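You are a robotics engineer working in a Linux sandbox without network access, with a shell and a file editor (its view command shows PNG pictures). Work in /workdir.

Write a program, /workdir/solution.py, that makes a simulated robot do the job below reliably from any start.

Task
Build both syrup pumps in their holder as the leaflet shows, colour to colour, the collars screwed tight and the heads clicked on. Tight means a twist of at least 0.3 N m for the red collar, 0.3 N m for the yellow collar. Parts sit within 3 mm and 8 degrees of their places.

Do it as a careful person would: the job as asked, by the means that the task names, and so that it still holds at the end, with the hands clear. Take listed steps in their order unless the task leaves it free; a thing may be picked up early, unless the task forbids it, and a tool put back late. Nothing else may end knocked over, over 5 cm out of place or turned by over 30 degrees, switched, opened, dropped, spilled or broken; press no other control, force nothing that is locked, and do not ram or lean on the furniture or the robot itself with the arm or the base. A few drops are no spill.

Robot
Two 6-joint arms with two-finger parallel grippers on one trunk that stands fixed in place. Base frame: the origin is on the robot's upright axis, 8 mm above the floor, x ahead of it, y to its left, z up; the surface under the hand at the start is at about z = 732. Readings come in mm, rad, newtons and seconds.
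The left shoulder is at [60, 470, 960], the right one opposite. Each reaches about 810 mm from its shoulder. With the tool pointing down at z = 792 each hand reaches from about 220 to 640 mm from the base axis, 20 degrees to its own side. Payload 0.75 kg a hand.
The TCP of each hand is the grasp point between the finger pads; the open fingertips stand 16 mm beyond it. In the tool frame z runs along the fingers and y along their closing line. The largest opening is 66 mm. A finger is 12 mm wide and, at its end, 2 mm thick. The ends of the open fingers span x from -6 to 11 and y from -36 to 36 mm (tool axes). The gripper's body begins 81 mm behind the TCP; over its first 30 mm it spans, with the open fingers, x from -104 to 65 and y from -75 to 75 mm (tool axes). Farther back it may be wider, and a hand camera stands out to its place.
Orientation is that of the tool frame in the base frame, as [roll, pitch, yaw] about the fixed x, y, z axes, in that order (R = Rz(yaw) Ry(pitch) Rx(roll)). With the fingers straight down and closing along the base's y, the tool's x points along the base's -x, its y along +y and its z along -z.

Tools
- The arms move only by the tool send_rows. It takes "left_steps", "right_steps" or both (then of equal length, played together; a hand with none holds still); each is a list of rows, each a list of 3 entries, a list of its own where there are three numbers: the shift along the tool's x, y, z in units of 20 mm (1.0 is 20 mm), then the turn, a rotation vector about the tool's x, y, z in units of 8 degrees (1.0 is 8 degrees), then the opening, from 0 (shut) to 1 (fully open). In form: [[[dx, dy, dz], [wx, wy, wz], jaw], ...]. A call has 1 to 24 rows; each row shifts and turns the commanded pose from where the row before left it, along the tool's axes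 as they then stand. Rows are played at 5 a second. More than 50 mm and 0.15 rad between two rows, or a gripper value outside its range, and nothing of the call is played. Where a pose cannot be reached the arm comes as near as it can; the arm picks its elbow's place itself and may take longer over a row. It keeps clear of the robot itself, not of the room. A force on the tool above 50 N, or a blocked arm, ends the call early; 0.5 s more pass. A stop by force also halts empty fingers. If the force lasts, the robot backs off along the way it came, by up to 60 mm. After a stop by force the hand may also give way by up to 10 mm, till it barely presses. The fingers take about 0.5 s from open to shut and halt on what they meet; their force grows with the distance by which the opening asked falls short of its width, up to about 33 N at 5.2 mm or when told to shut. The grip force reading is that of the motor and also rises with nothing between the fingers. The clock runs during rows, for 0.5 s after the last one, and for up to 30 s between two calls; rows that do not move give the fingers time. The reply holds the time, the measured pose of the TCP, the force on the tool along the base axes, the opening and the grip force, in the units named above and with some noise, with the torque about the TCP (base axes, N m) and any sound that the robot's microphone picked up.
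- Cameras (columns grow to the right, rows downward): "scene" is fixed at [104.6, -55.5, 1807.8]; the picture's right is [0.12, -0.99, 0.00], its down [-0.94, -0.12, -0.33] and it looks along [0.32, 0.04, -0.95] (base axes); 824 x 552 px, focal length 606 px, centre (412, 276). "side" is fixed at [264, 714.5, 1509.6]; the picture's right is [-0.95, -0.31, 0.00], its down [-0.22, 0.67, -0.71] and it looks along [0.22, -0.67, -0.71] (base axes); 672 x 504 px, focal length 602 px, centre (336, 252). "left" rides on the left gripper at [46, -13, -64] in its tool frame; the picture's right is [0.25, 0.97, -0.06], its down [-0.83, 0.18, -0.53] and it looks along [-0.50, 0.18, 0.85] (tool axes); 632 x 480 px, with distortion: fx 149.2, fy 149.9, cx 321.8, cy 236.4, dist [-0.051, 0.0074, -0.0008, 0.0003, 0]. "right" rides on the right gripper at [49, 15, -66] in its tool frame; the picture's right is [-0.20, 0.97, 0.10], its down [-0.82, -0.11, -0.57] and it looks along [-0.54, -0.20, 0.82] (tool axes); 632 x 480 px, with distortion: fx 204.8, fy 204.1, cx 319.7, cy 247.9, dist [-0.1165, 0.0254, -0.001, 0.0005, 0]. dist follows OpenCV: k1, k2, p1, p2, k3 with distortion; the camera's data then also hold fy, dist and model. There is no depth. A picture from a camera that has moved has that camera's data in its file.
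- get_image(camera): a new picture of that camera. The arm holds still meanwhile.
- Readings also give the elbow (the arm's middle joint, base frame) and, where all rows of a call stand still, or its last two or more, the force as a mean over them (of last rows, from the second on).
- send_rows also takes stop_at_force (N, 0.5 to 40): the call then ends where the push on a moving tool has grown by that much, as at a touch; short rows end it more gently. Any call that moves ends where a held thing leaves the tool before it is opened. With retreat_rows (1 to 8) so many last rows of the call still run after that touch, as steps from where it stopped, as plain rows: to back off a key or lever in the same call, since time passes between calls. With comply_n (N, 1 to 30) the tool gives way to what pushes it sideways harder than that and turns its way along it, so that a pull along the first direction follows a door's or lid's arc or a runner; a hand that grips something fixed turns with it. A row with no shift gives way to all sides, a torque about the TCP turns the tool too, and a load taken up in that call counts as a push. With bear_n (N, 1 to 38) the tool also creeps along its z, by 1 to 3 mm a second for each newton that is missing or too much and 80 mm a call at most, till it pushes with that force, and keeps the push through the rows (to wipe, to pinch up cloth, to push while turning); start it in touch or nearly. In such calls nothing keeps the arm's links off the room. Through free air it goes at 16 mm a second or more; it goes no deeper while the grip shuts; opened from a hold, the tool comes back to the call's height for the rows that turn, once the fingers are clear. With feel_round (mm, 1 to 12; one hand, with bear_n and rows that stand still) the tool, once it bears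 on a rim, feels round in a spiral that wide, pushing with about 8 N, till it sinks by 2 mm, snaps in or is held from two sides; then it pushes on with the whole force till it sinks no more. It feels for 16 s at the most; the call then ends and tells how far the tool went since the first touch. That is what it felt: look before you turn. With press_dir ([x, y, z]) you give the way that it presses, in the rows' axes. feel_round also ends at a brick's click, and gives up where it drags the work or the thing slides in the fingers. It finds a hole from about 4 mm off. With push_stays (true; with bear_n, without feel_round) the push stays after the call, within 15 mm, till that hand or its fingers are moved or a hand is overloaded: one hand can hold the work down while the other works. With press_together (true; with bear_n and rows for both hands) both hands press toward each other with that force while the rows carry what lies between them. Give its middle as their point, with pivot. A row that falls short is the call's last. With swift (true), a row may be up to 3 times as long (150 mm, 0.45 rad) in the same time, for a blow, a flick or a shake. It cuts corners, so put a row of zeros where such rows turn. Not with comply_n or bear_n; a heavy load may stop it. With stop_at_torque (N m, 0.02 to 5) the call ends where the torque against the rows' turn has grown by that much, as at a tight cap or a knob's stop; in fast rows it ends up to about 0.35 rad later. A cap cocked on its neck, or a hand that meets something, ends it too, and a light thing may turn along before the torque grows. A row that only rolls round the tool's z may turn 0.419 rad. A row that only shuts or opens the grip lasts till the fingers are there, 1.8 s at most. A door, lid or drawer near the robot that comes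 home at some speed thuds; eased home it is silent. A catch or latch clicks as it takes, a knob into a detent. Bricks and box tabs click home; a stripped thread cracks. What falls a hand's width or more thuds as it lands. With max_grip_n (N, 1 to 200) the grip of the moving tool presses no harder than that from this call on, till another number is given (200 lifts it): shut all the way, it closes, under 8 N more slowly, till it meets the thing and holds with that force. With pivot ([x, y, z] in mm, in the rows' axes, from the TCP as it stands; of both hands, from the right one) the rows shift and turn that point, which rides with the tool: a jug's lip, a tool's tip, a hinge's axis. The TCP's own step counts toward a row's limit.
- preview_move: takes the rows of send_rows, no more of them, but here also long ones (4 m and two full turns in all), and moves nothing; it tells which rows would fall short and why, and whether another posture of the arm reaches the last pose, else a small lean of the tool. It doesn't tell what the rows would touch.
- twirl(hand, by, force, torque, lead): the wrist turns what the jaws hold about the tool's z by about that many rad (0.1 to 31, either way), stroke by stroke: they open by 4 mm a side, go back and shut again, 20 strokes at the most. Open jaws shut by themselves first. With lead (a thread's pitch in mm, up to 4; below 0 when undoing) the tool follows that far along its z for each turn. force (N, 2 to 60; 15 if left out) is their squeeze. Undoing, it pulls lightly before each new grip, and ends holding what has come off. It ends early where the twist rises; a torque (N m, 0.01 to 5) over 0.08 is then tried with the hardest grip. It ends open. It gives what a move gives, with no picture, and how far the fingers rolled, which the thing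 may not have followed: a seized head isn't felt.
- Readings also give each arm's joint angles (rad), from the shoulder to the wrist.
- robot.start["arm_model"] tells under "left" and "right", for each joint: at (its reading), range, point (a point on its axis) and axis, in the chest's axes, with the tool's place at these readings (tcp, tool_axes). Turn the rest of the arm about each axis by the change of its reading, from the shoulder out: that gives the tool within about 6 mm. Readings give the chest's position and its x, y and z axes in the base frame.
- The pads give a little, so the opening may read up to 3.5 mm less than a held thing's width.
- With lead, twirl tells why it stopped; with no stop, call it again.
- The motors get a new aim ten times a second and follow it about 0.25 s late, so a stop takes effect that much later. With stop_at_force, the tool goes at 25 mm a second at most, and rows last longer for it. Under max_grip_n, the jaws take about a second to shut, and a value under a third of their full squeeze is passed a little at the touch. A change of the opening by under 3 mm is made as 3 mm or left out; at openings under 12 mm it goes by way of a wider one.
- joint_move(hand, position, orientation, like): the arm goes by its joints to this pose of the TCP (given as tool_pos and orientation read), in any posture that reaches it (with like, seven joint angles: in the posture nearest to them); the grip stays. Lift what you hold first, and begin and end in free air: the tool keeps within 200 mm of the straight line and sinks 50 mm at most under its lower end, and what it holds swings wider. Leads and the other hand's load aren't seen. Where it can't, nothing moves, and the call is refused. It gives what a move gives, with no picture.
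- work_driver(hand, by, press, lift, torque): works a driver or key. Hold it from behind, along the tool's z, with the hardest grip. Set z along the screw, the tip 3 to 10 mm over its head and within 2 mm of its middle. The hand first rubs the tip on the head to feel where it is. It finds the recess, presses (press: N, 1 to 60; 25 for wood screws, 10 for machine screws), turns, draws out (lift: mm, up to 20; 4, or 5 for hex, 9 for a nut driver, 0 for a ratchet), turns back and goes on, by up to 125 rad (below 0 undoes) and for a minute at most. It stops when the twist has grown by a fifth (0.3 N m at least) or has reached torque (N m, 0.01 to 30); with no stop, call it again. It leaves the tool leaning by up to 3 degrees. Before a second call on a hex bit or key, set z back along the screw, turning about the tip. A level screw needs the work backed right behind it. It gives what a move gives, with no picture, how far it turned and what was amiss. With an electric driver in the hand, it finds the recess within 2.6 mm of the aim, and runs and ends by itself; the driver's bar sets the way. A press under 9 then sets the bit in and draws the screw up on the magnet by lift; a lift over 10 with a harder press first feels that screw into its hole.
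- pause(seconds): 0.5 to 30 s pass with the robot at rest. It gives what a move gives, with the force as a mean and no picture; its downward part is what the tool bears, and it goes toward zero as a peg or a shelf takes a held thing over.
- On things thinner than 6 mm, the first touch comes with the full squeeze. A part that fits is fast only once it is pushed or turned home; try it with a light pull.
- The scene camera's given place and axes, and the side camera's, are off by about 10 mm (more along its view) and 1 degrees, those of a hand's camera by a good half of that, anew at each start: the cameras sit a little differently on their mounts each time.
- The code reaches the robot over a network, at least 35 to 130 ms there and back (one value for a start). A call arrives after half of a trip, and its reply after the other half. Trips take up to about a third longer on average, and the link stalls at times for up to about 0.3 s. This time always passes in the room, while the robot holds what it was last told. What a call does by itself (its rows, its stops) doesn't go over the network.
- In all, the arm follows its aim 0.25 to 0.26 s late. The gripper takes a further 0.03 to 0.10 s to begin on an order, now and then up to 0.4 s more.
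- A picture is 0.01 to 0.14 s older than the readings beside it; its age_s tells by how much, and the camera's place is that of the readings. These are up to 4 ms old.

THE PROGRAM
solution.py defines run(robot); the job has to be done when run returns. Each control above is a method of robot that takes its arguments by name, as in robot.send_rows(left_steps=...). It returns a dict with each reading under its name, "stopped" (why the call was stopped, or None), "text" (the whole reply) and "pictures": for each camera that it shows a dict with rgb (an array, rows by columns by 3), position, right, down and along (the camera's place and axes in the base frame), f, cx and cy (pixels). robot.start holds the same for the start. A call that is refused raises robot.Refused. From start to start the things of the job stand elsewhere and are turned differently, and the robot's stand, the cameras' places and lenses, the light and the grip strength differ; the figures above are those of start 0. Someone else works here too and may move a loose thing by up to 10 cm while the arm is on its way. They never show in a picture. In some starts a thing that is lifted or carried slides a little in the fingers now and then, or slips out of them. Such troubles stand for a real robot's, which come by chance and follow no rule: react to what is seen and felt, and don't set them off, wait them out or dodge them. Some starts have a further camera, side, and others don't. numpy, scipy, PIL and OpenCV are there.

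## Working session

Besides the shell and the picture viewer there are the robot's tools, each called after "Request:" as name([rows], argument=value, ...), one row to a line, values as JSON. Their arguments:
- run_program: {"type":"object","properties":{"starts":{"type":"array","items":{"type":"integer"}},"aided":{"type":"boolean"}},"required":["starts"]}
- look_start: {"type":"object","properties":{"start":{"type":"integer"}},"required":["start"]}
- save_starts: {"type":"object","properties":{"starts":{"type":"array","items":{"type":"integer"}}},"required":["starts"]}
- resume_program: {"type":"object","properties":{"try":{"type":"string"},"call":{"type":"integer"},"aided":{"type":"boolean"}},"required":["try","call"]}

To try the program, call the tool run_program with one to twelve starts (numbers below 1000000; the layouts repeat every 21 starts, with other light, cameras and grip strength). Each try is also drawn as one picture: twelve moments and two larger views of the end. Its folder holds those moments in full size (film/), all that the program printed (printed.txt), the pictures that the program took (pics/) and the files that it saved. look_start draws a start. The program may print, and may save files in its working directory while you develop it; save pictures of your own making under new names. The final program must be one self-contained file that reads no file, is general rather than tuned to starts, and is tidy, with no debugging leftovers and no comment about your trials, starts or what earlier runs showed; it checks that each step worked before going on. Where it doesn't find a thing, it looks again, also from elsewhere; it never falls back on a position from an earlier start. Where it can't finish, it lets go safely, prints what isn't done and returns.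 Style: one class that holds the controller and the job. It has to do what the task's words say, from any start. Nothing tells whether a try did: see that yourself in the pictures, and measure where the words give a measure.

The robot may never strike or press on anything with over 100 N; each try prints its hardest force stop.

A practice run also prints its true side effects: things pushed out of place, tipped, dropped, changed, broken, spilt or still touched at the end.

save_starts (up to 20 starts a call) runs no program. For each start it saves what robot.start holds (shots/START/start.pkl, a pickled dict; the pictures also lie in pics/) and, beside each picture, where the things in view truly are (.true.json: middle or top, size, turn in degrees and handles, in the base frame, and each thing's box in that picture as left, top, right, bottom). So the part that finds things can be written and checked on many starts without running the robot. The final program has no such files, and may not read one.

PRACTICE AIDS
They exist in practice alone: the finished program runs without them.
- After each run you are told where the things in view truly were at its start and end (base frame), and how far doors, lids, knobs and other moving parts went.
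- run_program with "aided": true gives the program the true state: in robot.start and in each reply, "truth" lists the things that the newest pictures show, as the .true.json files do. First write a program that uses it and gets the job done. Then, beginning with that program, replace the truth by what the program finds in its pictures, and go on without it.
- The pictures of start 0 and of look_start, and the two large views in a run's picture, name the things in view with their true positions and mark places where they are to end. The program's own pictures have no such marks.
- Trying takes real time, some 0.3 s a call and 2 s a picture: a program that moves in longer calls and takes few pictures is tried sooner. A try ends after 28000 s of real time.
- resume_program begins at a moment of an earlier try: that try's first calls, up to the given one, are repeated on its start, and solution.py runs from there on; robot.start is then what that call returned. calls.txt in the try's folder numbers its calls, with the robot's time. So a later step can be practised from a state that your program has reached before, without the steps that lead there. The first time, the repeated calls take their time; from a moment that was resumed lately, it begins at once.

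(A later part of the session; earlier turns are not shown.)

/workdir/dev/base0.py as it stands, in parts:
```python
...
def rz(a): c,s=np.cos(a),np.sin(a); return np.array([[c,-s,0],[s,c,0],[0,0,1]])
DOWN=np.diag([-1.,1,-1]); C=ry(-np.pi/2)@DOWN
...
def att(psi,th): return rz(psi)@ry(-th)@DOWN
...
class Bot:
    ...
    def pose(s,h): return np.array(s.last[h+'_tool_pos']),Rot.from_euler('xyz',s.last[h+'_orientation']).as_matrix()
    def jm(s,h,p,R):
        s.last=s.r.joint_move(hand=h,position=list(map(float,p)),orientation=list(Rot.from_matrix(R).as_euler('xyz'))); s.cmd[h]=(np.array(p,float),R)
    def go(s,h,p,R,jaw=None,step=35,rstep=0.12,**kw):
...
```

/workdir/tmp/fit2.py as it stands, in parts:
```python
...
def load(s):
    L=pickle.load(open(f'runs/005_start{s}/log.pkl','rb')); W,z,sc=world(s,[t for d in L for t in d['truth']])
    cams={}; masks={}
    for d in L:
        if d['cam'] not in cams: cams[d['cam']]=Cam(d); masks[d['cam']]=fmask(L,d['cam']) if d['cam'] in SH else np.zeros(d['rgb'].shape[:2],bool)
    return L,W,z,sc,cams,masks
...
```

```bash
cd /workdir; cat dev/rend0.py; cat tmp/common.py tmp/v.py tmp/mont.py tmp/fit1.py
```

```text
import numpy as np, cv2
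from types import SimpleNamespace as NS
from scipy.spatial import ConvexHull
from scipy.spatial.transform import Rotation as Rot
from base0 import rx,ry,rz
F32=np.float32
def frame(p=(0,0,0),R=None):
    T=np.eye(4); T[:3,3]=p
    if R is not None: T[:3,:3]=R
    return T
def inv(T): return frame(-T[:3,:3].T@T[:3,3],T[:3,:3].T)
def move(T,P): return np.asarray(P)@T[:3,:3].T+T[:3,3]
def twist(v): return frame(v[:3],cv2.Rodrigues(np.asarray(v[3:6],float))[0])
def untwist(T): return np.r_[T[:3,3],Rot.from_matrix(T[:3,:3]).as_rotvec()]
def corners(lo,hi): return np.array([[x,y,z] for x in (lo[0],hi[0]) for y in (lo[1],hi[1]) for z in (lo[2],hi[2])],float)
def hull(P,paint):
    P=np.array(P,float); E=ConvexHull(P).equations
    return NS(form='hull',planes=np.unique(E.round(5)+0.0,axis=0),at=np.eye(4),box=P,paint=paint)
def block(lo,hi,paint): return hull(corners(lo,hi),paint)
def tube(r,z0,z1,paint,bore=0,at=None): return NS(form='tube',r=r,bore=bore,z0=z0,z1=z1,at=np.eye(4) if at is None else at,box=corners((-r,-r,z0),(r,r,z1)),paint=paint)
def ball(r,paint): return NS(form='ball',r=r,at=frame((0,0,r)),box=corners((-r,)*3,(r,)*3),paint=paint)
def rod(a,b,r,paint):
    a,b=np.array(a,float),np.array(b,float); L=np.linalg.norm(b-a)
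    return tube(r,0,L,paint,at=frame(a,Rot.align_vectors([(b-a)/L],[[0,0,1]])[0].as_matrix()))
D=dict(b_w=25,b_sh=76,b_sh2=80,b_nr=16.5,b_bore=13.3,b_l0=32,b_l1=68,b_top=94,
 r_t=4.5,r_z1=28,r_r=12.3,r_f0=86,r_f1=88.5,r_f=15.2,r_r2=12.3,r_bore=10,r_top=98,
 c_r=20.2,c_z=18,c_r2=15.5,c_bore=5.5,c_top=28,
 h_r0=10.5,h_z=14,h_r=13.8,h_top=21.5,h_sz=17,h_sy=31,h_ez=13,h_ey=40,h_sr=3,
 p_r=8.5,p_z1=10,p_r1=4.7,p_z2=42,p_r2=3.7,p_top=52,
 s_r=8.3,s_bore=6.5,s_top=30,v_r=6,
 k_x=115,k_y=35,k_z=10,
 o_x=95,o_y=40,o_z=4,o_tx=118,o_ty=12,o_tz=3,o_c=50,o_in=26,o_out=28.5,o_top=32,o_lip=30,o_lz=26,o_l0=10,o_l1=24,o_lw=24,
 f_z=16,f_x0=-3,f_x1=8,f_t=1.5,f_in=0,f_bx0=-27,f_bx1=33,f_bin=6,f_bout=29)
def shape(kind,col=None,D=D):
    d=NS(**D)
    if kind=='bottle':
        w=d.b_w
        return [block((-w,-w,0),(w,w,d.b_l0),'white'),block((-w,-w,d.b_l0),(w,w,d.b_l1),col),block((-w,-w,d.b_l1),(w,w,d.b_sh),'white'),
                hull(np.r_[corners((-w,-w,d.b_sh),(w,w,d.b_sh)),corners((-14,-14,d.b_sh2),(14,14,d.b_sh2))],'white'),tube(d.b_nr,d.b_sh,d.b_top,'white',d.b_bore),tube(d.b_bore,d.b_sh,d.b_sh2+.2,'hole')]
    if kind=='barrel': return [tube(d.r_t,0,d.r_z1,'milk'),tube(d.r_r,d.r_z1,d.r_f0,'milk',d.r_bore),tube(d.r_f,d.r_f0,d.r_f1,'milk',d.r_bore),tube(d.r_r2,d.r_f1,d.r_top,'milk',d.r_bore),tube(d.r_bore+.5,d.r_z1+.5,d.r_z1+15,'hole')]
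    if kind=='collar': return [tube(d.c_r,0,d.c_z,col),tube(d.c_r2,d.c_z,d.c_top,col),tube(d.c_bore,d.c_z,d.c_top+.1,'hole')]
    if kind=='head': return [tube(d.h_r0,0,d.h_z,col),tube(d.h_r,d.h_z,d.h_top,col),rod((0,-10,d.h_sz),(0,-d.h_sy,d.h_sz),d.h_sr,col),rod((0,1-d.h_sy,d.h_sz),(0,-d.h_ey,d.h_ez),d.h_sr,col)]
    if kind=='plunger': return [tube(d.p_r,0,d.p_z1,'black'),tube(d.p_r1,d.p_z1,d.p_z2,'black'),tube(d.p_r2,d.p_z2,d.p_top,'black')]
    if kind=='spring': return [tube(d.s_r,0,d.s_top,'steel',d.s_bore)]
    if kind=='ball': return [ball(d.v_r,'blue')]
    if kind=='rack':
        return [block((-d.k_x,-d.k_y,0),(d.k_x,d.k_y,d.k_z),'wood'),tube(4,10,20,'wood',at=frame((85,0,0))),tube(5,10,18,'wood',at=frame((30,0,0))),tube(13,10,18,'wood',10,at=frame((-25,0,0))),tube(11,10,34,'wood',5,at=frame((-85,0,0)))]
    if kind=='holder':
        P=[block((-d.o_y,-d.o_x,0),(d.o_y,d.o_x,d.o_z),'grey'),block((-d.o_ty,-d.o_tx,0),(d.o_ty,d.o_tx,d.o_tz),'grey')]
        for c,col in ((d.o_c,'red'),(-d.o_c,'yellow')):
            for k in range(4):
                T=frame((0,c,0),rz(k*np.pi/2)); t=d.o_out-d.o_in
                a=block((d.o_in,-d.o_out,d.o_z),(d.o_out,d.o_out,d.o_lz),'grey'); a.at=T
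                b=hull(np.r_[corners((d.o_in,-d.o_out,d.o_lz),(d.o_out,d.o_out,d.o_lz)),corners((d.o_lip-1.5,-d.o_lip,d.o_top),(d.o_lip,d.o_lip,d.o_top))],'grey'); b.at=T
                P+=[a,b]
            P.append(block((-d.o_out-.3,c-d.o_lw,d.o_l0),(-d.o_out,c+d.o_lw,d.o_l1),col))
        return P
    if kind=='finger':
        s=col
        return [hull(np.r_[corners((d.f_x0,s*d.f_in,d.f_z),(d.f_x1,s*d.f_t,d.f_z)),corners((d.f_bx0,s*d.f_bin,-50),(d.f_bx1,s*d.f_bout,-50))],'finger')]
PAINT=dict(white=(200,200,195),milk=(185,188,178),red=(190,35,60),yellow=(205,170,20),black=(42,42,46),hole=(20,20,20),steel=(175,178,180),blue=(45,90,185),wood=(165,125,80),grey=(150,154,154),finger=(38,38,40))
class Cam:
    def __init__(s,d,S=2):
        s.h,s.w=d['rgb'].shape[:2]; s.S=S
        s.K=np.array([[d['f'],0,d['cx']-.5],[0,d.get('fy',d['f']),d['cy']-.5],[0,0,1]]); s.dist=np.array(d.get('dist',np.zeros(5)),float)
        u,v=np.meshgrid((np.arange(s.w*S)+.5)/S-.5,(np.arange(s.h*S)+.5)/S-.5)
        s.rays=s.ray(np.stack([u,v],-1).reshape(-1,2)).reshape(s.h*S,s.w*S,3).astype(F32)
    def ray(s,u):
        x=cv2.undistortPointsIter(np.asarray(u,float).reshape(-1,1,2),s.K,s.dist,None,None,(3,25,1e-3))[:,0]
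        return np.c_[x,np.ones(len(x))]
    def proj(s,c):
        z=np.maximum(c[...,2],1e-3); x=np.clip(c[...,0]/z,-20,20); y=np.clip(c[...,1]/z,-20,20); k1,k2,p1,p2,k3=s.dist
        r=np.minimum(x*x+y*y,12); g=1+r*(k1+r*(k2+r*k3))
        return np.stack([(x*g+2*p1*x*y+p2*(r+2*x*x))*s.K[0,0]+s.K[0,2],(y*g+p1*(r+2*y*y)+2*p2*x*y)*s.K[1,1]+s.K[1,2]],-1)
def cast(p,o,d,up):
    """returns depth and shade"""
    o=o.astype(F32); up=up.astype(F32)
    lit=lambda n: 0.68+0.32*np.maximum(n,-0.5)
    if p.form=='hull':
        tin=np.zeros(d.shape[:2],F32); tout=np.full(d.shape[:2],np.inf,F32); sh=np.ones(d.shape[:2],F32)
        for pl in p.planes.astype(F32):
            den=d@pl[:3]; num=-(o@pl[:3]+pl[3]); t=num/den
            if num<0:
                t[den>=0]=np.inf; m=t>tin; np.maximum(tin,t,out=tin); sh[m]=lit(pl[:3]@up)
            else:
                t[den<=0]=np.inf; np.minimum(tout,t,out=tout)
        tin[~(tin<tout)]=np.inf
        return tin,sh
    if p.form=='ball':
        a=(d*d).sum(-1); b=d@o; t=(-b-np.sqrt(b*b-a*(o@o-p.r**2)))/a
        return np.where(t>0,t,np.inf),lit(np.nan_to_num((o@up+t*(d@up))/p.r))
    dx,dy,dz=d[...,0],d[...,1],d[...,2]; a=dx*dx+dy*dy+F32(1e-12); mid=-(dx*o[0]+dy*o[1])/a; off=(dx*o[1]-dy*o[0])**2/a
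    t=mid-np.sqrt((F32(p.r**2)-off)/a); z=o[2]+t*dz
    T=np.where((z>=p.z0)&(z<=p.z1)&(t>0),t,np.inf); sh=lit(np.nan_to_num(((o[0]+t*dx)*up[0]+(o[1]+t*dy)*up[1])/F32(p.r)))
    if not p.z0<=o[2]<=p.z1:
        top=o[2]>p.z1; t=(F32(p.z1 if top else p.z0)-o[2])/dz; rr=off+a*(t-mid)**2
        m=(rr<=p.r**2)&(rr>=p.bore**2)&(t>0); T[m]=t[m]; sh[m]=lit(up[2] if top else -up[2])
    if p.bore:
        t=mid+np.sqrt((F32(p.bore**2)-off)/a); z=o[2]+t*dz; m=(z>=p.z0)&(z<=p.z1)&(t>0)&(t<T); T[m]=t[m]; sh[m]=0.5
    return T,sh
def render(cam,items,up,ground):
    """items: list of (prims, T_cam_thing, scale)"""
    S=cam.S; H,W=cam.rays.shape[:2]
    depth=np.full((H,W),np.inf,F32); who=np.full((H,W),-1,np.int16); rgb=np.empty((H,W,3),F32); rgb[:]=ground
    with np.errstate(all='ignore'):
        for i,(prims,T,s) in enumerate(items):
            for k,p in enumerate(prims):
                c=move(T,s*move(p.at,p.box))
                if c[:,2].max()<5: continue
                if c[:,2].min()<150*s or len(prims)>4:
                    w=np.linspace(0,1,7)[:,None,None,None]; c=(c[None,:,None]*w+c[None,None]*(1-w)).reshape(-1,3)
                u=cam.proj(c); lo=np.maximum((u.min(0)-2)*S,0).astype(int); hi=np.minimum((u.max(0)+3)*S,(W,H)).astype(int)
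                if (hi<=lo).any(): continue
                win=np.s_[lo[1]:hi[1],lo[0]:hi[0]]; R=T[:3,:3]@p.at[:3,:3]
                o=-(move(T,s*p.at[:3,3])@R)/s
                t,sh=cast(p,o,cv2.transform(cam.rays[win],R.T/s),up@R)
                m=t<depth[win]; depth[win][m]=t[m]; who[win][m]=i*32+k; rgb[win][m]=sh[m][:,None]*np.array(PAINT[p.paint],F32)
    return NS(depth=depth,who=who,rgb=rgb)
OPP=np.array([[.333,.333,.333],[.6,-.6,0],[.3,.3,-.6]])
def prep(rgb):
    """gain-normalised opponent image, table colour"""
    f=rgb.astype(F32); sm=f[::4,::4].reshape(-1,3); L=sm.mean(1)
    m=(sm[:,2]>sm[:,0]*1.12+1)&(sm[:,2]>sm[:,1]*0.98)&(L>15)
    g=np.median(sm[m],0) if m.sum()>200 else np.array([80,100,120.])
    gain=95/g.mean()
    return cv2.GaussianBlur(cv2.transform(f*F32(gain),OPP),(0,0),0.6),g*gain
def edges(cam,view,n=260):
    S=cam.S; view.opp=cv2.GaussianBlur(cv2.transform(cv2.resize(view.rgb,(cam.w,cam.h),interpolation=cv2.INTER_AREA),OPP),(0,0),0.9)
    view.gx=cv2.Sobel(view.opp,-1,1,0,scale=1/8); view.gy=cv2.Sobel(view.opp,-1,0,1,scale=1/8)
    key=cv2.transform(view.rgb,np.array([[1.,.3,-.6]])); Y=[];X=[];U=[]
    lum=view.rgb[...,1]
    for dy,dx in ((0,1),(1,0)):
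        H,W=key.shape; a=np.s_[:H-dy,:W-dx]; b=np.s_[dy:,dx:]
        y,x=np.nonzero(cv2.absdiff(key[a],key[b])+cv2.absdiff(lum[a],lum[b])>14); far=view.depth[y,x]>view.depth[y+dy,x+dx]
        Y.append(y+dy*far); X.append(x+dx*far); U.append(np.c_[(x+dx/2+.5)/S-.5,(y+dy/2+.5)/S-.5])
    y=np.concatenate(Y);x=np.concatenate(X);u=np.concatenate(U); own=view.who[y,x]//32; out={}
    inside=(u[:,0]>6)&(u[:,0]<cam.w-7)&(u[:,1]>6)&(u[:,1]<cam.h-7)
    for i in np.unique(own):
        k=np.nonzero((own==i)&inside)[0]
        if i<0 or len(k)<12: continue
        length=len(k)/S/1.27; k=np.random.default_rng(0).permutation(k)[:n]; uu=u[k]; z=view.depth[y[k],x[k]]
        gx=samp(view.gx,uu[None])[0]; gy=samp(view.gy,uu[None])[0]
        a,b,c=(gx*gx).sum(1),(gx*gy).sum(1),(gy*gy).sum(1); ang=.5*np.arctan2(2*b,a-c); nn=np.c_[np.cos(ang),np.sin(ang)]
        ok=np.sqrt(a+c)>3
        for off in ((4,0),(-4,0),(0,4),(0,-4),(3,3),(3,-3),(-3,3),(-3,-3)):
            yy,xx=y[k]+off[1]*S,x[k]+off[0]*S; ok&=~((view.who[yy,xx]//32!=i)&(view.depth[yy,xx]<z-3))
        if ok.sum()<10: continue
        out[i]=NS(u=uu[ok],n=nn[ok],P=cam.ray(uu[ok])*z[ok,None],prim=view.who[y[k],x[k]][ok]%32,length=length*ok.mean(),g=(gx*nn[:,:1]+gy*nn[:,1:])[ok])
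    return out
def samp(img,u): return cv2.remap(img,u.astype(F32),None,cv2.INTER_LINEAR,borderMode=cv2.BORDER_REPLICATE)
def gradfield(opp):
    g=np.concatenate([cv2.Sobel(opp,-1,1,0,scale=1/8),cv2.Sobel(opp,-1,0,1,scale=1/8)],2)
    g/=np.sqrt((g*g).sum(2,keepdims=True)+16)
    return g
def search(G,e,rad):
    """score map over 2D shifts"""
    Gp=np.pad(G,((rad,rad),(rad,rad),(0,0))) if False else None
    H,W=G.shape[:2]; sc=np.zeros((2*rad+1,2*rad+1),F32); k=np.arange(min(len(e.u),110))
    t=np.c_[e.g*e.n[:,:1],e.g*e.n[:,1:]]; mag=np.linalg.norm(t,axis=1); w=np.minimum(mag,12); t=(t/mag[:,None]*w[:,None]/w[k].sum()).astype(F32)
    for i in k:
        x,y=np.round(e.u[i]).astype(int); x0,y0,x1,y1=max(x-rad,0),max(y-rad,0),min(x+rad+1,W),min(y+rad+1,H)
        sc[y0-y+rad:y1-y+rad,x0-x+rad:x1-x+rad]+=G[y0:y1,x0:x1]@t[i]
    return sc
def match(view,opp,e,at,reach=3):
    """offset along each normal from `at`, and its quality"""
    st=.5; half=5; R=int(reach/st); tan=np.c_[-e.n[:,1],e.n[:,0]]
    def prof(img,u,m):
        j=(np.arange(-m,m+2)-.5)*st; pos=u[:,None]+j[None,:,None]*e.n[:,None]
        return np.diff(sum(samp(img,pos+k*tan[:,None]) for k in (-1,0,1))/3,axis=1)/st
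    a=prof(view.opp,e.u,half); b=prof(opp,at,half+R); w=np.hanning(2*half+3)[1:-1].astype(F32); w/=w.sum()
    B=np.lib.stride_tricks.sliding_window_view(b,2*half+1,axis=1)
    ab=np.einsum('njc,nkcj->nk',a*w[:,None],B); bb=np.einsum('nkcj,j->nk',B*B,w); aa=np.einsum('njc,j->n',a*a,w)
    ncc=ab/np.sqrt(aa[:,None]*(bb+4+.05*aa[:,None]))
    k=np.argmax(ncc-.1*(np.arange(-R,R+1)/R)**2,1); i=np.arange(len(k))
    k=np.clip(k,1,2*R-1); k=k+np.argmax(np.c_[ncc[i,k-1],ncc[i,k],ncc[i,k+1]],1)-1
    inner=(k>0)&(k<2*R); k=np.clip(k,1,2*R-1); l,m,r=ncc[i,k-1],ncc[i,k],ncc[i,k+1]
    off=(k-R+np.clip(.5*(l-r)/np.minimum(l-2*m+r,-1e-6),-1,1))*st
    return off,np.clip((m-.4)/.4,0,1)*inner*np.minimum(np.sqrt(aa)/8,1)
def rows(cam,P,n):
    """d(normal offset)/d(camera-frame point)"""
    u=cam.proj(P); return np.stack([((cam.proj(P+.01*np.eye(3)[k])-u)*n).sum(1)/.01 for k in range(3)],1)
def overlay(rgb,E,k=1):
    im=cv2.resize((255*(rgb/255.)**.7).astype(np.uint8),None,fx=k,fy=k,interpolation=cv2.INTER_CUBIC)
    for e in E.values():
        for u in e.u:
            x,y=np.round((u+.5)*k-.5).astype(int); im[y,x]=(0,255,0)
    return im
def peaks(sc,n=4,low=.25):
    rad=sc.shape[0]//2; y,x=np.nonzero((sc>=cv2.dilate(sc,np.ones((5,5))))&(sc>low)); k=np.argsort(-sc[y,x])[:n]
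    return [(np.array([x[i]-rad,y[i]-rad],float),float(sc[y[i],x[i]])) for i in k]
def agree(cands,S,worth):
    """cands: per thing list of (shift,score); S joint covariance"""
    best=(0,{})
    seeds=sorted(((worth[i]*(s-.25),i,j) for i,c in enumerate(cands) for j,(u,s) in enumerate(c)),reverse=True)[:8]
    for _,i0,j0 in seeds:
        mu=np.zeros(len(S)); C=S.copy(); got={}; tot=0; opts=[(i0,j0)]
        while opts:
            g=[]
            for i,j in opts:
                b=slice(2*i,2*i+2); r=cands[i][j][0]-mu[b]; m=r@np.linalg.solve(C[b,b],r)
                g.append(worth[i]*(cands[i][j][1]-.25)-m/2 if m<20 else -1)
            k=int(np.argmax(g))
            if g[k]<=0: break
            i,j=opts[k]; b=slice(2*i,2*i+2); K=C[:,b]@np.linalg.inv(C[b,b]); mu=mu+K@(cands[i][j][0]-mu[b]); C=C-K@C[b]; got[i]=cands[i][j]; tot+=g[k]
            opts=[(i,j) for i,c in enumerate(cands) if i not in got for j in range(len(c))]
        if tot>best[0]: best=(tot,got)
    return best
import json,pickle,numpy as np,glob
def things(s):
    th={}
    for f in glob.glob(f'/workdir/shots/{s}/pics/000_*.true.json'):
        for t in json.load(open(f))['things']:
            th[(t['name'],tuple(t.get('centre',t.get('top',[0]))))]=t
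    return [th[k] for k in sorted(th)]
def start(s): return pickle.load(open(f'/workdir/shots/{s}/start.pkl','rb'))
import sys; sys.path[:0]=['/workdir/dev','/workdir/tmp']
from base0 import *; from common import *; from mont import mont
import cv2
def camR(d):
    M=np.array([d['right'],d['down'],d['along']]).T; u,_,v=np.linalg.svd(M); return u@v
def proj(d,P,pos=None,R=None):
    pos=d['position'] if pos is None else pos; R=camR(d) if R is None else R
    c=(np.atleast_2d(P)-pos)@R; x=c[:,0]/c[:,2]; y=c[:,1]/c[:,2]
    if 'dist' in d:
        k1,k2,p1,p2,k3=d['dist']; r=x*x+y*y; g=1+k1*r+k2*r*r
        x,y=x*g+2*p1*x*y+p2*(r+2*x*x),y*g+p1*(r+2*y*y)+2*p2*x*y
    o=np.c_[x*d['f']+d['cx'],y*d.get('fy',d['f'])+d['cy']]; o[c[:,2]<=0]=-9999
    return o
def virt(d,P,half,n=320,pos=None,R=None):
    pos=d['position'] if pos is None else pos
    a=np.array(P,float)-pos; a/=np.linalg.norm(a); r=np.cross(a,[0,0,1.]); r/=np.linalg.norm(r); dn=np.cross(a,r)
    g=np.linspace(-half,half,n); X=(np.array(P)+g[None,:,None]*r+g[:,None,None]*dn).reshape(-1,3)
    u=proj(d,X,pos,R).reshape(n,n,2).astype(np.float32)
    return cv2.remap(d['rgb'],u[...,0],u[...,1],cv2.INTER_CUBIC)
import sys
from PIL import Image
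def mont(files,out,cols=2,crop=None,scale=1):
    ims=[Image.open(f).convert('RGB') if isinstance(f,str) else (f if isinstance(f,Image.Image) else Image.fromarray(f)) for f in files]
    if crop: ims=[i.crop(crop) for i in ims]
    if scale!=1: ims=[i.resize((int(i.width*scale),int(i.height*scale)),Image.LANCZOS) for i in ims]
    w=max(i.width for i in ims);h=max(i.height for i in ims)
    W=Image.new('RGB',(w*cols,h*((len(ims)+cols-1)//cols)))
    for k,i in enumerate(ims): W.paste(i,((k%cols)*w,(k//cols)*h))
    W.save(out)
if __name__=='__main__':
    mont(sys.argv[4:],sys.argv[1],int(sys.argv[2]),scale=float(sys.argv[3]))
from v import *
from rend0 import *
import rend0
SC={0: 1.048, 1: 1.07, 2: 1.009, 3: 1.048, 4: 0.961, 5: 1.04, 6: 0.93, 7: 0.943, 8: 0.974, 9: 0.952, 10: 1.0, 11: 0.978, 12: 0.939, 13: 1.035, 14: 0.935, 15: 1.07, 16: 0.957, 17: 0.97, 18: 1.057, 19: 1.022, 20: 1.078}
def world(s,extra=()):
    T={(t['name'],round(t['centre'][0]/15),round(t['centre'][1]/15)):t for t in list(things(s))+list(extra)}.values(); sc=SC[s%21]
    z=np.mean([t['centre'][2]-h*sc for t in T for k,h in (('collar',14),('head',11),('rack',17)) if k in t['name']]+[t['foot_top_z'][0] for t in T if 'collar' in t['name']])
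    W=[]
    for t in T:
        n=t['name'].split(); kind=n[-1]; col={'red':'red','strawberry':'red','mango':'yellow','yellow':'yellow'}.get(n[0]); yaw=np.radians(t['yaw']); c=np.array(t['centre'])
        if shape(kind,col) is None: print('other',t); continue
        zz=z+19.3*sc if kind=='ball' else z if t['foot_top_z'][0]-z<2 else t['foot_top_z'][0]
        if kind=='head': c=c+rz(yaw)@[0,13.5*sc,0]
        if kind=='rack':
            b=min((np.array(x['centre'])-c for x in T if 'ball' in x['name']),key=np.linalg.norm)
            if b@rz(yaw)[:,0]<0: yaw+=np.pi
        W.append(NS(kind=kind,col=col,T=frame([c[0],c[1],zz],rz(yaw)),prims=shape(kind,col),s=sc))
    return W,z,sc
def toolT(d,h=None):
    h=h or d['cam']; return frame(d['read'][h+'_tool_pos'],Rot.from_euler('xyz',d['read'][h+'_orientation']).as_matrix())
def camT(d): return frame(d['position'],camR(d))
if __name__=='__main__':
    s=18; L=pickle.load(open(f'runs/005_start{s}/log.pkl','rb')); W,z,sc=world(s); ims=[]
    W.append(NS(kind='holder',col=None,T=frame([530,30,z],rz(0)),prims=shape('holder'),s=sc))
    for d in (L[0],L[12]):
        t0=time.time(); cam=Cam(d); t1=time.time(); C=camT(d); opp,g=prep(d['rgb'])
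        it=[(w.prims,inv(C)@w.T,w.s) for w in W]
        if d['cam'] in SH: it+=[(shape('finger',k),inv(C)@toolT(d)@frame((0,k*d['read'][d['cam']+'_grip_width']/2,0)),1) for k in (1,-1)]
        v=render(cam,it,C[2,:3],g); t2=time.time(); E=edges(cam,v); print(t1-t0,t2-t1,time.time()-t2,g)
        ims+=[overlay(d['rgb'],E),cv2.resize(v.rgb,(cam.w,cam.h),interpolation=cv2.INTER_AREA).astype(np.uint8)]
    mont(ims,'tmp/a.png')
```

View /workdir/start0/pics/000_scene.png

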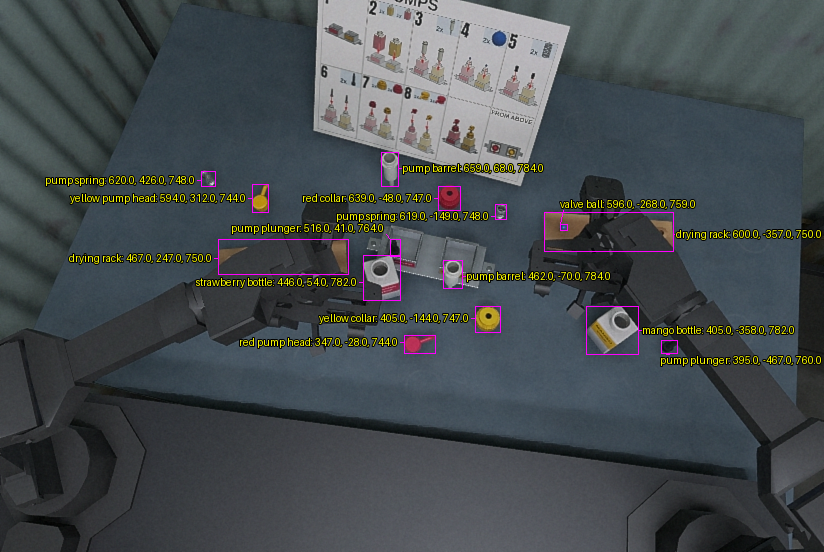

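View /workdir/start0/pics/000_side.png

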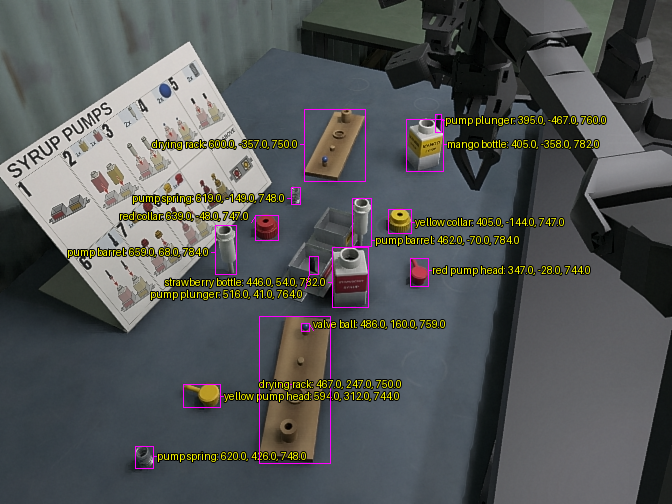

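```bash
cd /workdir; rm -f tmp/fit1.pkl tmp/fit10.pkl tmp/fit18.pkl; python -c "import matplotlib; print(matplotlib.__version__)"; cat > tmp/fr.py <<'E'
import pickle,numpy as np
np.set_printoptions(precision=1,suppress=True,linewidth=200)
for s,h in ((42,'left'),(43,'right')):
    F=pickle.load(open(f'runs/007_start{s}/fric_{h}.pkl','rb'))
    print(s,h)
    for k,(q,m,j,f,t) in enumerate(F[:44]):
        print(k,(q-F[0][0])[1]*1e3//1,(q-m)*1e3,np.array(f),np.array(t)*100)
E
python tmp/fr.py; cat tmp/fit4.py tmp/fit5.py
```

```text
42 left
0 0.0 [ -1.4  -4.1 -23.1   7.    2.4  -3.5] [-5.4  5.5 -0.1] [12.  5.  5.]
1 4.0 [  0.9  -6.4 -18.7   0.6   4.9  -1.4] [-5.5  5.6 -0.6] [-10. -17.  -2.]
2 8.0 [  1.9  -9.  -16.8   4.    6.3  -1.3] [-5.1  5.9  0.1] [-9. -8.  0.]
3 12.0 [ -0.4  -4.5 -22.    6.4  10.7  -4.3] [-4.4  4.   0.6] [-4. -2.  0.]
4 16.0 [  2.2  -9.1 -14.6   4.    2.1   1. ] [-6.   6.3 -1.3] [ -6. -14.  -2.]
5 20.0 [  0.3  -8.7 -13.8   8.    3.6  -1.7] [-3.9  5.4 -0.1] [ -8. -12.  -3.]
6 24.0 [  1.3  -6.2 -16.4  -1.8   2.7  -0. ] [-5.8  5.1 -0.6] [ -7. -15.   0.]
7 28.0 [  3.1  -9.4 -13.    1.    3.2  -0.5] [-6.1  7.  -0.8] [ -9. -16.   0.]
8 32.0 [  2.9  -5.3 -16.9   0.6   6.1   2.7] [-3.5  3.2  0. ] [11.  8. -1.]
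9 36.0 [  2.7  -6.3 -18.7   2.4   3.7   2.5] [-5.1  5.9 -0.7] [ -6. -14.  -1.]
10 32.0 [  0.7 -13.3  -7.   -1.1  -2.5  -0.2] [ 0.  -0.5  1.7] [ 6. 14.  0.]
11 28.0 [ -1.5 -16.8  -3.9  -1.   -1.1  -3.6] [ 2.1 -2.1  1.1] [-4.  1.  2.]
12 24.0 [ -3.  -20.4  -0.6  -5.5  -3.4  -1.8] [ 1.8 -2.3  1. ] [-4. -7. -1.]
13 20.0 [ -3.9 -24.7   0.7   1.4  -6.3  -5.4] [ 4.1 -4.2 -0.5] [8. 7. 6.]
14 16.0 [ -3.  -29.2  -3.5   2.   -1.8  -4.8] [ 5.8 -5.5  1. ] [ 9. 21.  1.]
15 12.0 [ -1.9 -32.8  -1.2  -1.4  -3.1  -3.1] [ 5.5 -6.1 -0.3] [10. 12.  3.]
16 8.0 [ -2.1 -35.6   1.   -3.2  -6.4  -3.7] [ 4.9 -5.6 -0.4] [ 2.  3. -1.]
17 4.0 [ -3.7 -37.9  -1.2   1.6  -3.4  -5. ] [ 7.8 -7.8 -0.1] [ 6. 16.  7.]
18 0.0 [ -1.8 -42.2   2.7  -1.8  -5.6  -3.5] [ 6.1 -6.5 -1.1] [ 4. 12.  0.]
19 -5.0 [ -1.7 -42.4   7.7   0.2 -10.5  -3.1] [ 6.8 -7.5  0.1] [-2. 10.  3.]
20 -9.0 [ -2.8 -38.9   0.8   2.7  -5.3  -5.3] [ 5.7 -6.6 -0.3] [9. 2. 1.]
21 -13.0 [  0.  -39.4   5.5  -4.2  -9.8   0.3] [ 6.6 -7.  -0.6] [ 3. -3. -3.]
22 -17.0 [ -1.5 -40.8   5.8  -1.8  -9.9  -0.4] [ 7.4 -7.3 -0.5] [ 9. 13.  3.]
23 -21.0 [ -2.3 -42.1   9.1  -1.2 -12.9  -3.7] [ 6.5 -8.   0. ] [8. 7. 4.]
24 -25.0 [  0.2 -41.8   8.4  -3.7 -13.1   0.4] [ 6.9 -7.4 -0.7] [15.  9.  0.]
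25 -29.0 [ -1.6 -40.4   4.6  -0.5 -10.9  -2. ] [ 7.5 -7.5 -0.9] [ 9. 16.  4.]
26 -33.0 [ -0.7 -41.4   8.2  -3.4 -14.2  -1.6] [ 7.  -6.3 -1.7] [-2.  1.  0.]
27 -37.0 [ -2.6 -39.8   4.8  -1.4 -12.5  -3.4] [ 7.  -8.  -1.4] [15. 12.  5.]
28 -33.0 [  1.1 -33.4  -7.8   0.7   0.6  -0.4] [ 7.6 -7.  -0.8] [13. 10.  0.]
29 -29.0 [  3.2 -29.4 -12.1   1.1   3.8   0.9] [ 0.1  0.  -3.1] [ -3. -20.   0.]
30 -25.0 [  2.  -26.  -15.4  -0.8   6.8   3.3] [-1.1  0.8 -2.2] [-7. -6. -2.]
31 -21.0 [  2.8 -22.3 -11.2  -0.9  -2.3   2.3] [-2.5  2.3 -2.7] [ -9. -16.  -3.]
32 -17.0 [  2.2 -17.8 -15.7   2.1   1.4   2.3] [-1.   1.8 -1.5] [ 0. -5. -2.]
33 -13.0 [  1.5 -14.2 -12.1   1.2   2.2   1.3] [-4.4  4.7 -1.7] [ -8. -15.  -3.]
34 -9.0 [  0.7  -9.1 -16.9   2.1   4.8   1.4] [-1.2  1.   0.5] [10.  8.  0.]
35 -5.0 [  2.9  -6.3 -16.5   3.9   4.4   3.8] [-5.   5.  -1.1] [-4. -9. -1.]
36 30.0 [  1.6  -5.5 -16.3   2.2   4.   -0.1] [-6.9  6.5 -0.2] [ -4. -15.  -1.]
37 0.0 [  2.5 -36.6  -1.   -5.5  -7.1  -1.8] [ 7.7 -7.9 -0.1] [ 7. 13.  6.]
38 -31.0 [ -1.4 -34.3  -5.5  -3.4  -1.   -1.1] [ 6.5 -7.2 -0.4] [ 5. 11.  1.]
39 0.0 [  2.7  -6.8 -16.8  -0.6   6.6   9.7] [-4.1  5.4 -1.2] [ -3. -10.   0.]
40 20.0 [  1.   -5.9 -19.5   6.3   8.7  -3.8] [-5.3  7.  -1. ] [ -5. -17.  -3.]
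41 -21.0 [  0.3 -38.9   2.6  -4.9  -9.2   0.8] [ 6.8 -7.7 -0.5] [11. 17.  2.]
42 25.0 [  2.   -7.1 -13.4  -1.9   1.3  11.2] [-5.9  5.9 -1.1] [ -5. -20.   0.]
43 -26.0 [ -0.2 -38.5   5.7  -7.9 -11.1   0.5] [ 7.  -7.  -0.6] [ 6. 17.  1.]
43 right
0 0.0 [ -0.9  -8.5 -12.2   0.7  -8.6   1.2] [-5.9 -5.2 -0.6] [-20.  11.  -3.]
1 4.0 [  0.9  -7.7 -14.2   3.8  -4.7   0.4] [-5.6 -5.5 -1.2] [-17.   9.  -2.]
2 8.0 [  3.2  -5.1 -15.1   4.6  -2.5   3.5] [-3.6 -3.8 -0.4] [-17.  12.   0.]
3 12.0 [ 4.4 -9.9 -9.7 -2.6 -2.2  4. ] [-6.3 -6.8 -1.4] [ 12. -15.  -3.]
4 16.0 [  2.9  -6.8 -12.3   0.1  -0.1   4.2] [-2.5 -3.7 -0.2] [-7.  5.  4.]
5 20.0 [  2.3  -8.3 -11.9   2.8  -0.3   3.3] [-6.4 -6.7 -0.8] [ 14. -14.  -3.]
6 24.0 [  0.2  -5.  -15.1   4.4   2.5   1.9] [-4.3 -3.8 -0.3] [-5.  5. -1.]
7 28.0 [  2.   -9.5 -11.6  -3.5   0.4   3. ] [-6.5 -6.6 -1. ] [ 10. -14.   5.]
8 32.0 [  2.4  -8.7 -12.5  -2.4   3.5   5. ] [-5.6 -6.5 -0.9] [ 16. -13.   1.]
9 36.0 [  2.8  -5.5 -18.6  -1.2   8.2   8.6] [-4.7 -6.1 -0.8] [ 11. -12.   4.]
10 32.0 [  0.6  -9.5 -13.4  -3.2   4.1   6.5] [-5.6 -6.1 -0.4] [ 14. -12.   4.]
11 28.0 [ -0.9 -13.6  -8.6  -5.3  -1.3   4. ] [-4.2 -4.4 -0.6] [ 14. -18.   0.]
12 24.0 [ -2.6 -18.2  -3.9  -3.5  -4.7   1.9] [-0.3  0.4  0.8] [-7. 19. -5.]
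13 20.0 [ -0.3 -22.4   1.5  -4.2  -8.8   1.2] [2.8 3.  1.6] [-11.  10.   1.]
14 16.0 [ -2.2 -24.8  -7.2  -3.5   3.2   1.1] [5.  5.6 0.2] [-5. 18. -3.]
15 12.0 [ -1.1 -30.3  -0.3  -6.2  -1.9   0.6] [ 4.8  5.2 -1.3] [ 1. -2.  0.]
16 8.0 [ -1.1 -34.3   2.5  -6.9  -4.8  -0.4] [ 4.6  4.2 -0.7] [-4.  5.  3.]
17 4.0 [ -0.2 -38.4   6.4  -7.8  -7.4  -0.4] [ 5.3  5.6 -0.7] [-1.  0.  0.]
18 0.0 [ -2.5 -37.2  -4.8   2.    1.6  -2. ] [ 8.8  8.6 -0.9] [-10.  16.   2.]
19 -5.0 [ -1.7 -38.8   0.3   0.7  -2.8  -5.3] [ 7.5  8.3 -1.7] [3. 2. 2.]
20 -9.0 [ -1.8 -38.2   3.1  -3.2  -5.8  -4.4] [7.  7.6 0.6] [  3. -10.  -1.]
21 -13.0 [ -1.5 -36.7  -4.9  -5.7  -0.   -4.2] [ 7.6  8.2 -1.6] [-9. 18. -7.]
22 -17.0 [ -2.5 -36.4  -4.1  -2.   -0.2   1.3] [7.9 8.3 0. ] [-9. 18. -1.]
23 -21.0 [ -0.3 -39.4  -0.4  -2.6  -3.8   0.4] [ 8.4  6.7 -0.8] [-13.   4.   0.]
24 -25.0 [ -1.9 -41.3   6.6  -4.9 -10.7  -0.8] [ 7.7  8.5 -1. ] [-7.  5. -3.]
25 -29.0 [ -0.  -40.4   5.5  -7.1 -11.1   2.7] [ 6.7  7.8 -0.9] [-6.  7.  0.]
26 -33.0 [ -1.4 -38.2   4.1  -0.1 -12.4   2. ] [7.7 8.6 0. ] [-8. 17. -6.]
27 -37.0 [ -2.9 -41.5   8.3  -3.4 -15.9   3.2] [ 6.9  7.  -1. ] [-6.  6.  4.]
28 -33.0 [ -1.6 -37.5   3.8   1.4 -13.    2.7] [ 7.   7.1 -0.3] [-9. 18. -2.]
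29 -29.0 [  0.8 -33.1  -1.9  -3.   -5.3   5.3] [6.  7.1 0.5] [-14.   8.   0.]
30 -25.0 [  2.5 -28.2  -7.8  -0.2   3.4   6.3] [7.  5.9 0.1] [-15.  16.  -1.]
31 -21.0 [  3.5 -26.   -8.1  -0.5   2.5   9. ] [2.8 2.7 0.3] [-5. -1.  2.]
32 -17.0 [  2.6 -20.8 -13.8   0.5   5.8   9. ] [-1.8 -1.8 -1.8] [ 12. -12.   5.]
33 -13.0 [  1.7 -17.9 -10.5   4.1  -3.8   7.8] [-4.1 -4.  -1.7] [ 5. -7.  2.]
34 -9.0 [  2.8 -14.1  -7.3   1.2  -7.8   1.4] [-5.5 -5.7 -2.1] [ 11. -12.  -1.]
35 -5.0 [  1.   -9.5 -12.2   2.6  -4.6   0.3] [-4.8 -5.3 -0.1] [-5.  9.  2.]
36 30.0 [  1.8  -7.6 -13.1  -0.7   1.1   6.4] [-6.5 -6.  -1.4] [ 10. -18.   5.]
37 0.0 [ -2.1 -38.3   5.4   0.4 -10.4  -3.9] [ 6.6  7.4 -0.5] [-7. 14. -3.]
38 -31.0 [  0.5 -38.8   0.9  -7.2  -4.6   5. ] [7.8 8.  0. ] [-8. 16. -1.]
39 0.0 [ -1.   -6.4 -19.7   6.4   8.5  -4.6] [-5.1 -5.6 -1.4] [ 12. -17.  -3.]
40 20.0 [ -1.2  -7.9 -13.4   5.7   2.7  -0.7] [-6.  -5.7 -0.6] [  6. -19.   2.]
41 -21.0 [ -1.  -39.1   0.5  -0.7  -3.3  -5.8] [8.2 7.7 0. ] [-6. 18. -1.]
42 25.0 [  0.1  -1.8 -23.8   0.8  10.2   5.8] [-4.7 -6.8 -0.4] [ 13. -17.   2.]
43 -26.0 [ -0.7 -40.    4.9  -6.2 -11.1  -3.8] [ 7.7  7.5 -0.6] [-8. 16. -3.]
from fit2 import *
from scipy.optimize import least_squares
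np.set_printoptions(precision=2,suppress=True,linewidth=200)
def chain(h,q):
    s=SG[h]; R=rz(s*q[0]); p=SH[h]; ax=[s*R[:,2],R[:,1]]; pt=[p,p]; R=R@ry(q[1]); p=p+R@[59.55,0,300]; ax.append(R[:,1]); pt.append(p)
    R=R@ry(q[2]-np.pi/2); p=p+R@[FO,0,0]; ax.append(s*R[:,0]); R=R@rx(s*q[3]); ax.append(R[:,1]); R=R@ry(q[4]); ax.append(s*R[:,0]); pt+=[p]*3; R=R@rx(s*q[5])
    return np.array(ax),np.array(pt),frame(p+R@[TL,0,0],R@C)
def grav(h,q):
    ax,pt,T=chain(h,q); M=[(0.8,(pt[1]+pt[2])/2*0+pt[1]+.7*(pt[2]-pt[1]),1),(0.85,pt[2]+.6*(pt[3]-pt[2]),2),(0.7,move(T,[-8,0,-110]),5)]
    return np.array([sum(np.cross(c-pt[j],[0,0,-9.81*m])@ax[j] for m,c,k in M if k>=j)/1000 for j in range(6)])
def get(s,h):
    L=pickle.load(open(f'tmp/fitb{s}.pkl','rb'))[0]; O=[]
    for d in L:
        if d['cam']==h and d.get('n',0)>=6:
            T=toolT(d); q=ik(h,T[:3,3],T[:3,:3]); qc=ik(h,*d['cmd'][h]); O.append(NS(q=q,e=qc-q,M=inv(T)@camT(d),C=d['C'],T=T,tau=grav(h,q),cov=d['cov']))
    return O
def fit(O,h,feat,n,verbose=True,tag='',base=False):
    def res(x):
        r=[]
        for o in O:
            T=chain(h,o.q+feat(o,x[12:]))[2]; B=frame(SH[h])@twist(x[6:12]*[1,1,1,.01,.01,.01]*base)@frame(-SH[h])
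            r.append(untwist(inv(B@T@twist(x[:6]*[1,1,1,.01,.01,.01]))@o.C@inv(o.M))*[1,1,1,57.3*3,57.3*3,57.3*3])
        return np.r_[np.ravel(r),x*.02]
    f=least_squares(res,np.zeros(12+n),loss='soft_l1'); r=f.fun[:len(O)*6].reshape(-1,6)/[1,1,1,3,3,3]
    print('  ',tag,'rms',r.std(0),'|',f.x[:6] if verbose else '',f.x[12-6*base:] if verbose else ''); return r
if __name__=='__main__':
  for s in (18,10,1):
    for h in SH:
        O=get(s,h); print(s,h,len(O),'meas sd',np.sqrt(np.median([np.diag(o.cov) for o in O],0))*.5*[1,1,1,57,57,57])
        fit(O,h,lambda o,x:0,0,tag='A')
        fit(O,h,lambda o,x:np.r_[x[:5],0]*.01,5,tag='B')
        fit(O,h,lambda o,x:(np.r_[x[:5],0]+np.r_[0,x[5:10]]*o.tau)*.01,10,tag='C')
        fit(O,h,lambda o,x:(np.r_[x[:5],0]+np.r_[0,x[5:10]]*o.tau+x[10:16]*(o.q-[0,0,1.5,0,1.5,0]))*.01,16,tag='D')
from fit4 import *
def chain2(h,q,g):
    s=SG[h]; T=frame(SH[h]+g[0:3])@twist(np.r_[0,0,0,g[3:5]*.01,0])@frame(R=rz(s*q[0]))@frame([g[5],g[6],0],rx(g[7]*.01)@ry(q[1]))@frame([59.55,0,300+g[8]],ry(q[2]-np.pi/2))
    return T@frame([300+g[9],0,0],rz(g[10]*.01)@rx(s*q[3]))@frame([0,g[11],g[12]],ry(q[4]))@frame([0,g[13],g[14]],rx(s*q[5]))@frame([TL,0,0],C)
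def fit2(O,h,sel,tag,sag=False,show=False):
    def res(x):
        r=[]; g=np.zeros(15); g[sel]=x[15:]
        for o in O:
            T=chain2(h,o.q+.01*(np.r_[x[6:11],0]+sag*np.r_[0,x[11:15],0]*o.tau),g)
            E=untwist(inv(T@twist(x[:6]*[1,1,1,.01,.01,.01]))@o.C@inv(o.M)); Rr=rz(SG[h]*o.q[0]).T@T[:3,:3]
            r.append(np.r_[Rr@E[:3],Rr@E[3:]*57.3*3])
        return np.r_[np.ravel(r),x*.05]
    f=least_squares(res,np.zeros(15+len(sel)),loss='soft_l1'); r=f.fun[:len(O)*6].reshape(-1,6)/[1,1,1,3,3,3]
    print('  ',tag,'rms',r.std(0),'|',f.x[:6],f.x[6:11],f.x[11:15] if sag else '',f.x[15:])
    if show: print(np.corrcoef(r.T,np.array([o.e for o in O]).T)[:6,6:])
for s,h in ((10,'right'),(18,'right'),(10,'left'),(1,'left')):
    O=get(s,h); print(s,h)
    fit2(O,h,[0,1,2],'base',show=s==1); fit2(O,h,[0,1,2],'base+sag',True); fit2(O,h,[8,9],'len'); fit2(O,h,list(range(15)),'all')
print(np.array([o.e for o in O]).std(0)*1000,np.array([o.e for o in O]).mean(0)*1000)Traceback (most recent call last):
  File "<string>", line 1, in <module>
    import matplotlib; print(matplotlib.__version__)
    ^^^^^^^^^^^^^^^^^
ModuleNotFoundError: No module named 'matplotlib'
```

```bash
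cd /workdir; cp solution.py tmp/collect.py; cat > solution.py <<'E'
import sys,os; sys.path.insert(0,'/workdir/dev')
from base0 import *
np.set_printoptions(precision=1,suppress=True,linewidth=200)
def run(robot):
    b=Bot(robot); rad=np.radians; h='left'
    b.jm('right',[240,-530,1060],DOWN)
    p=np.array([500,60,920.]); R=att(-.74,.45); B=rz(-.74)
    b.go(h,p,R); F=[]
    def rep(tag):
        pm,Rm=b.pose(h); pc,Rc=b.cmd[h]
        print(tag,'t',round(b.last['time_s'],2),'cmd',(pc-p)@B,'meas',(pm-p)@B,'rot',Rot.from_matrix(Rm@R.T).as_rotvec()@B*1e3,'q',np.round(np.array(b.last[h+'_joint angles'])[[0,1,3,4,5,6]]/.001534).astype(int),'F',np.array(b.last[h+'_contact_force'])@B,'T',np.array(b.last[h+'_wrist_torque'])@B*100)
    rep('arr')
    for k in range(6): b.go(h,p,R); rep('zero')
    b.last=robot.pause(seconds=2); rep('pause')
    for k in range(1,13): b.go(h,p+B@[0,.5*k,0],R); rep('y')
    for k in range(1,13): b.go(h,p+B@[0,6-.5*k,0],R); rep('-y')
    for k in range(1,16): b.go(h,p+B@[.7*k,0,0],R); rep('x')
    for k in range(6):
        b.go(h,p+[0,0,30],R); b.go(h,p,R); rep('down'); b.last=robot.pause(seconds=1); rep('pause')
    for k in range(6):
        b.go(h,p+[0,0,30],R); b.go(h,p,R,step=3); rep('slowdown')
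    for k in range(4):
        b.go(h,p+[0,0,30],R); b.jm(h,p,R); rep('jm')
E
```

```text
(no output)
```

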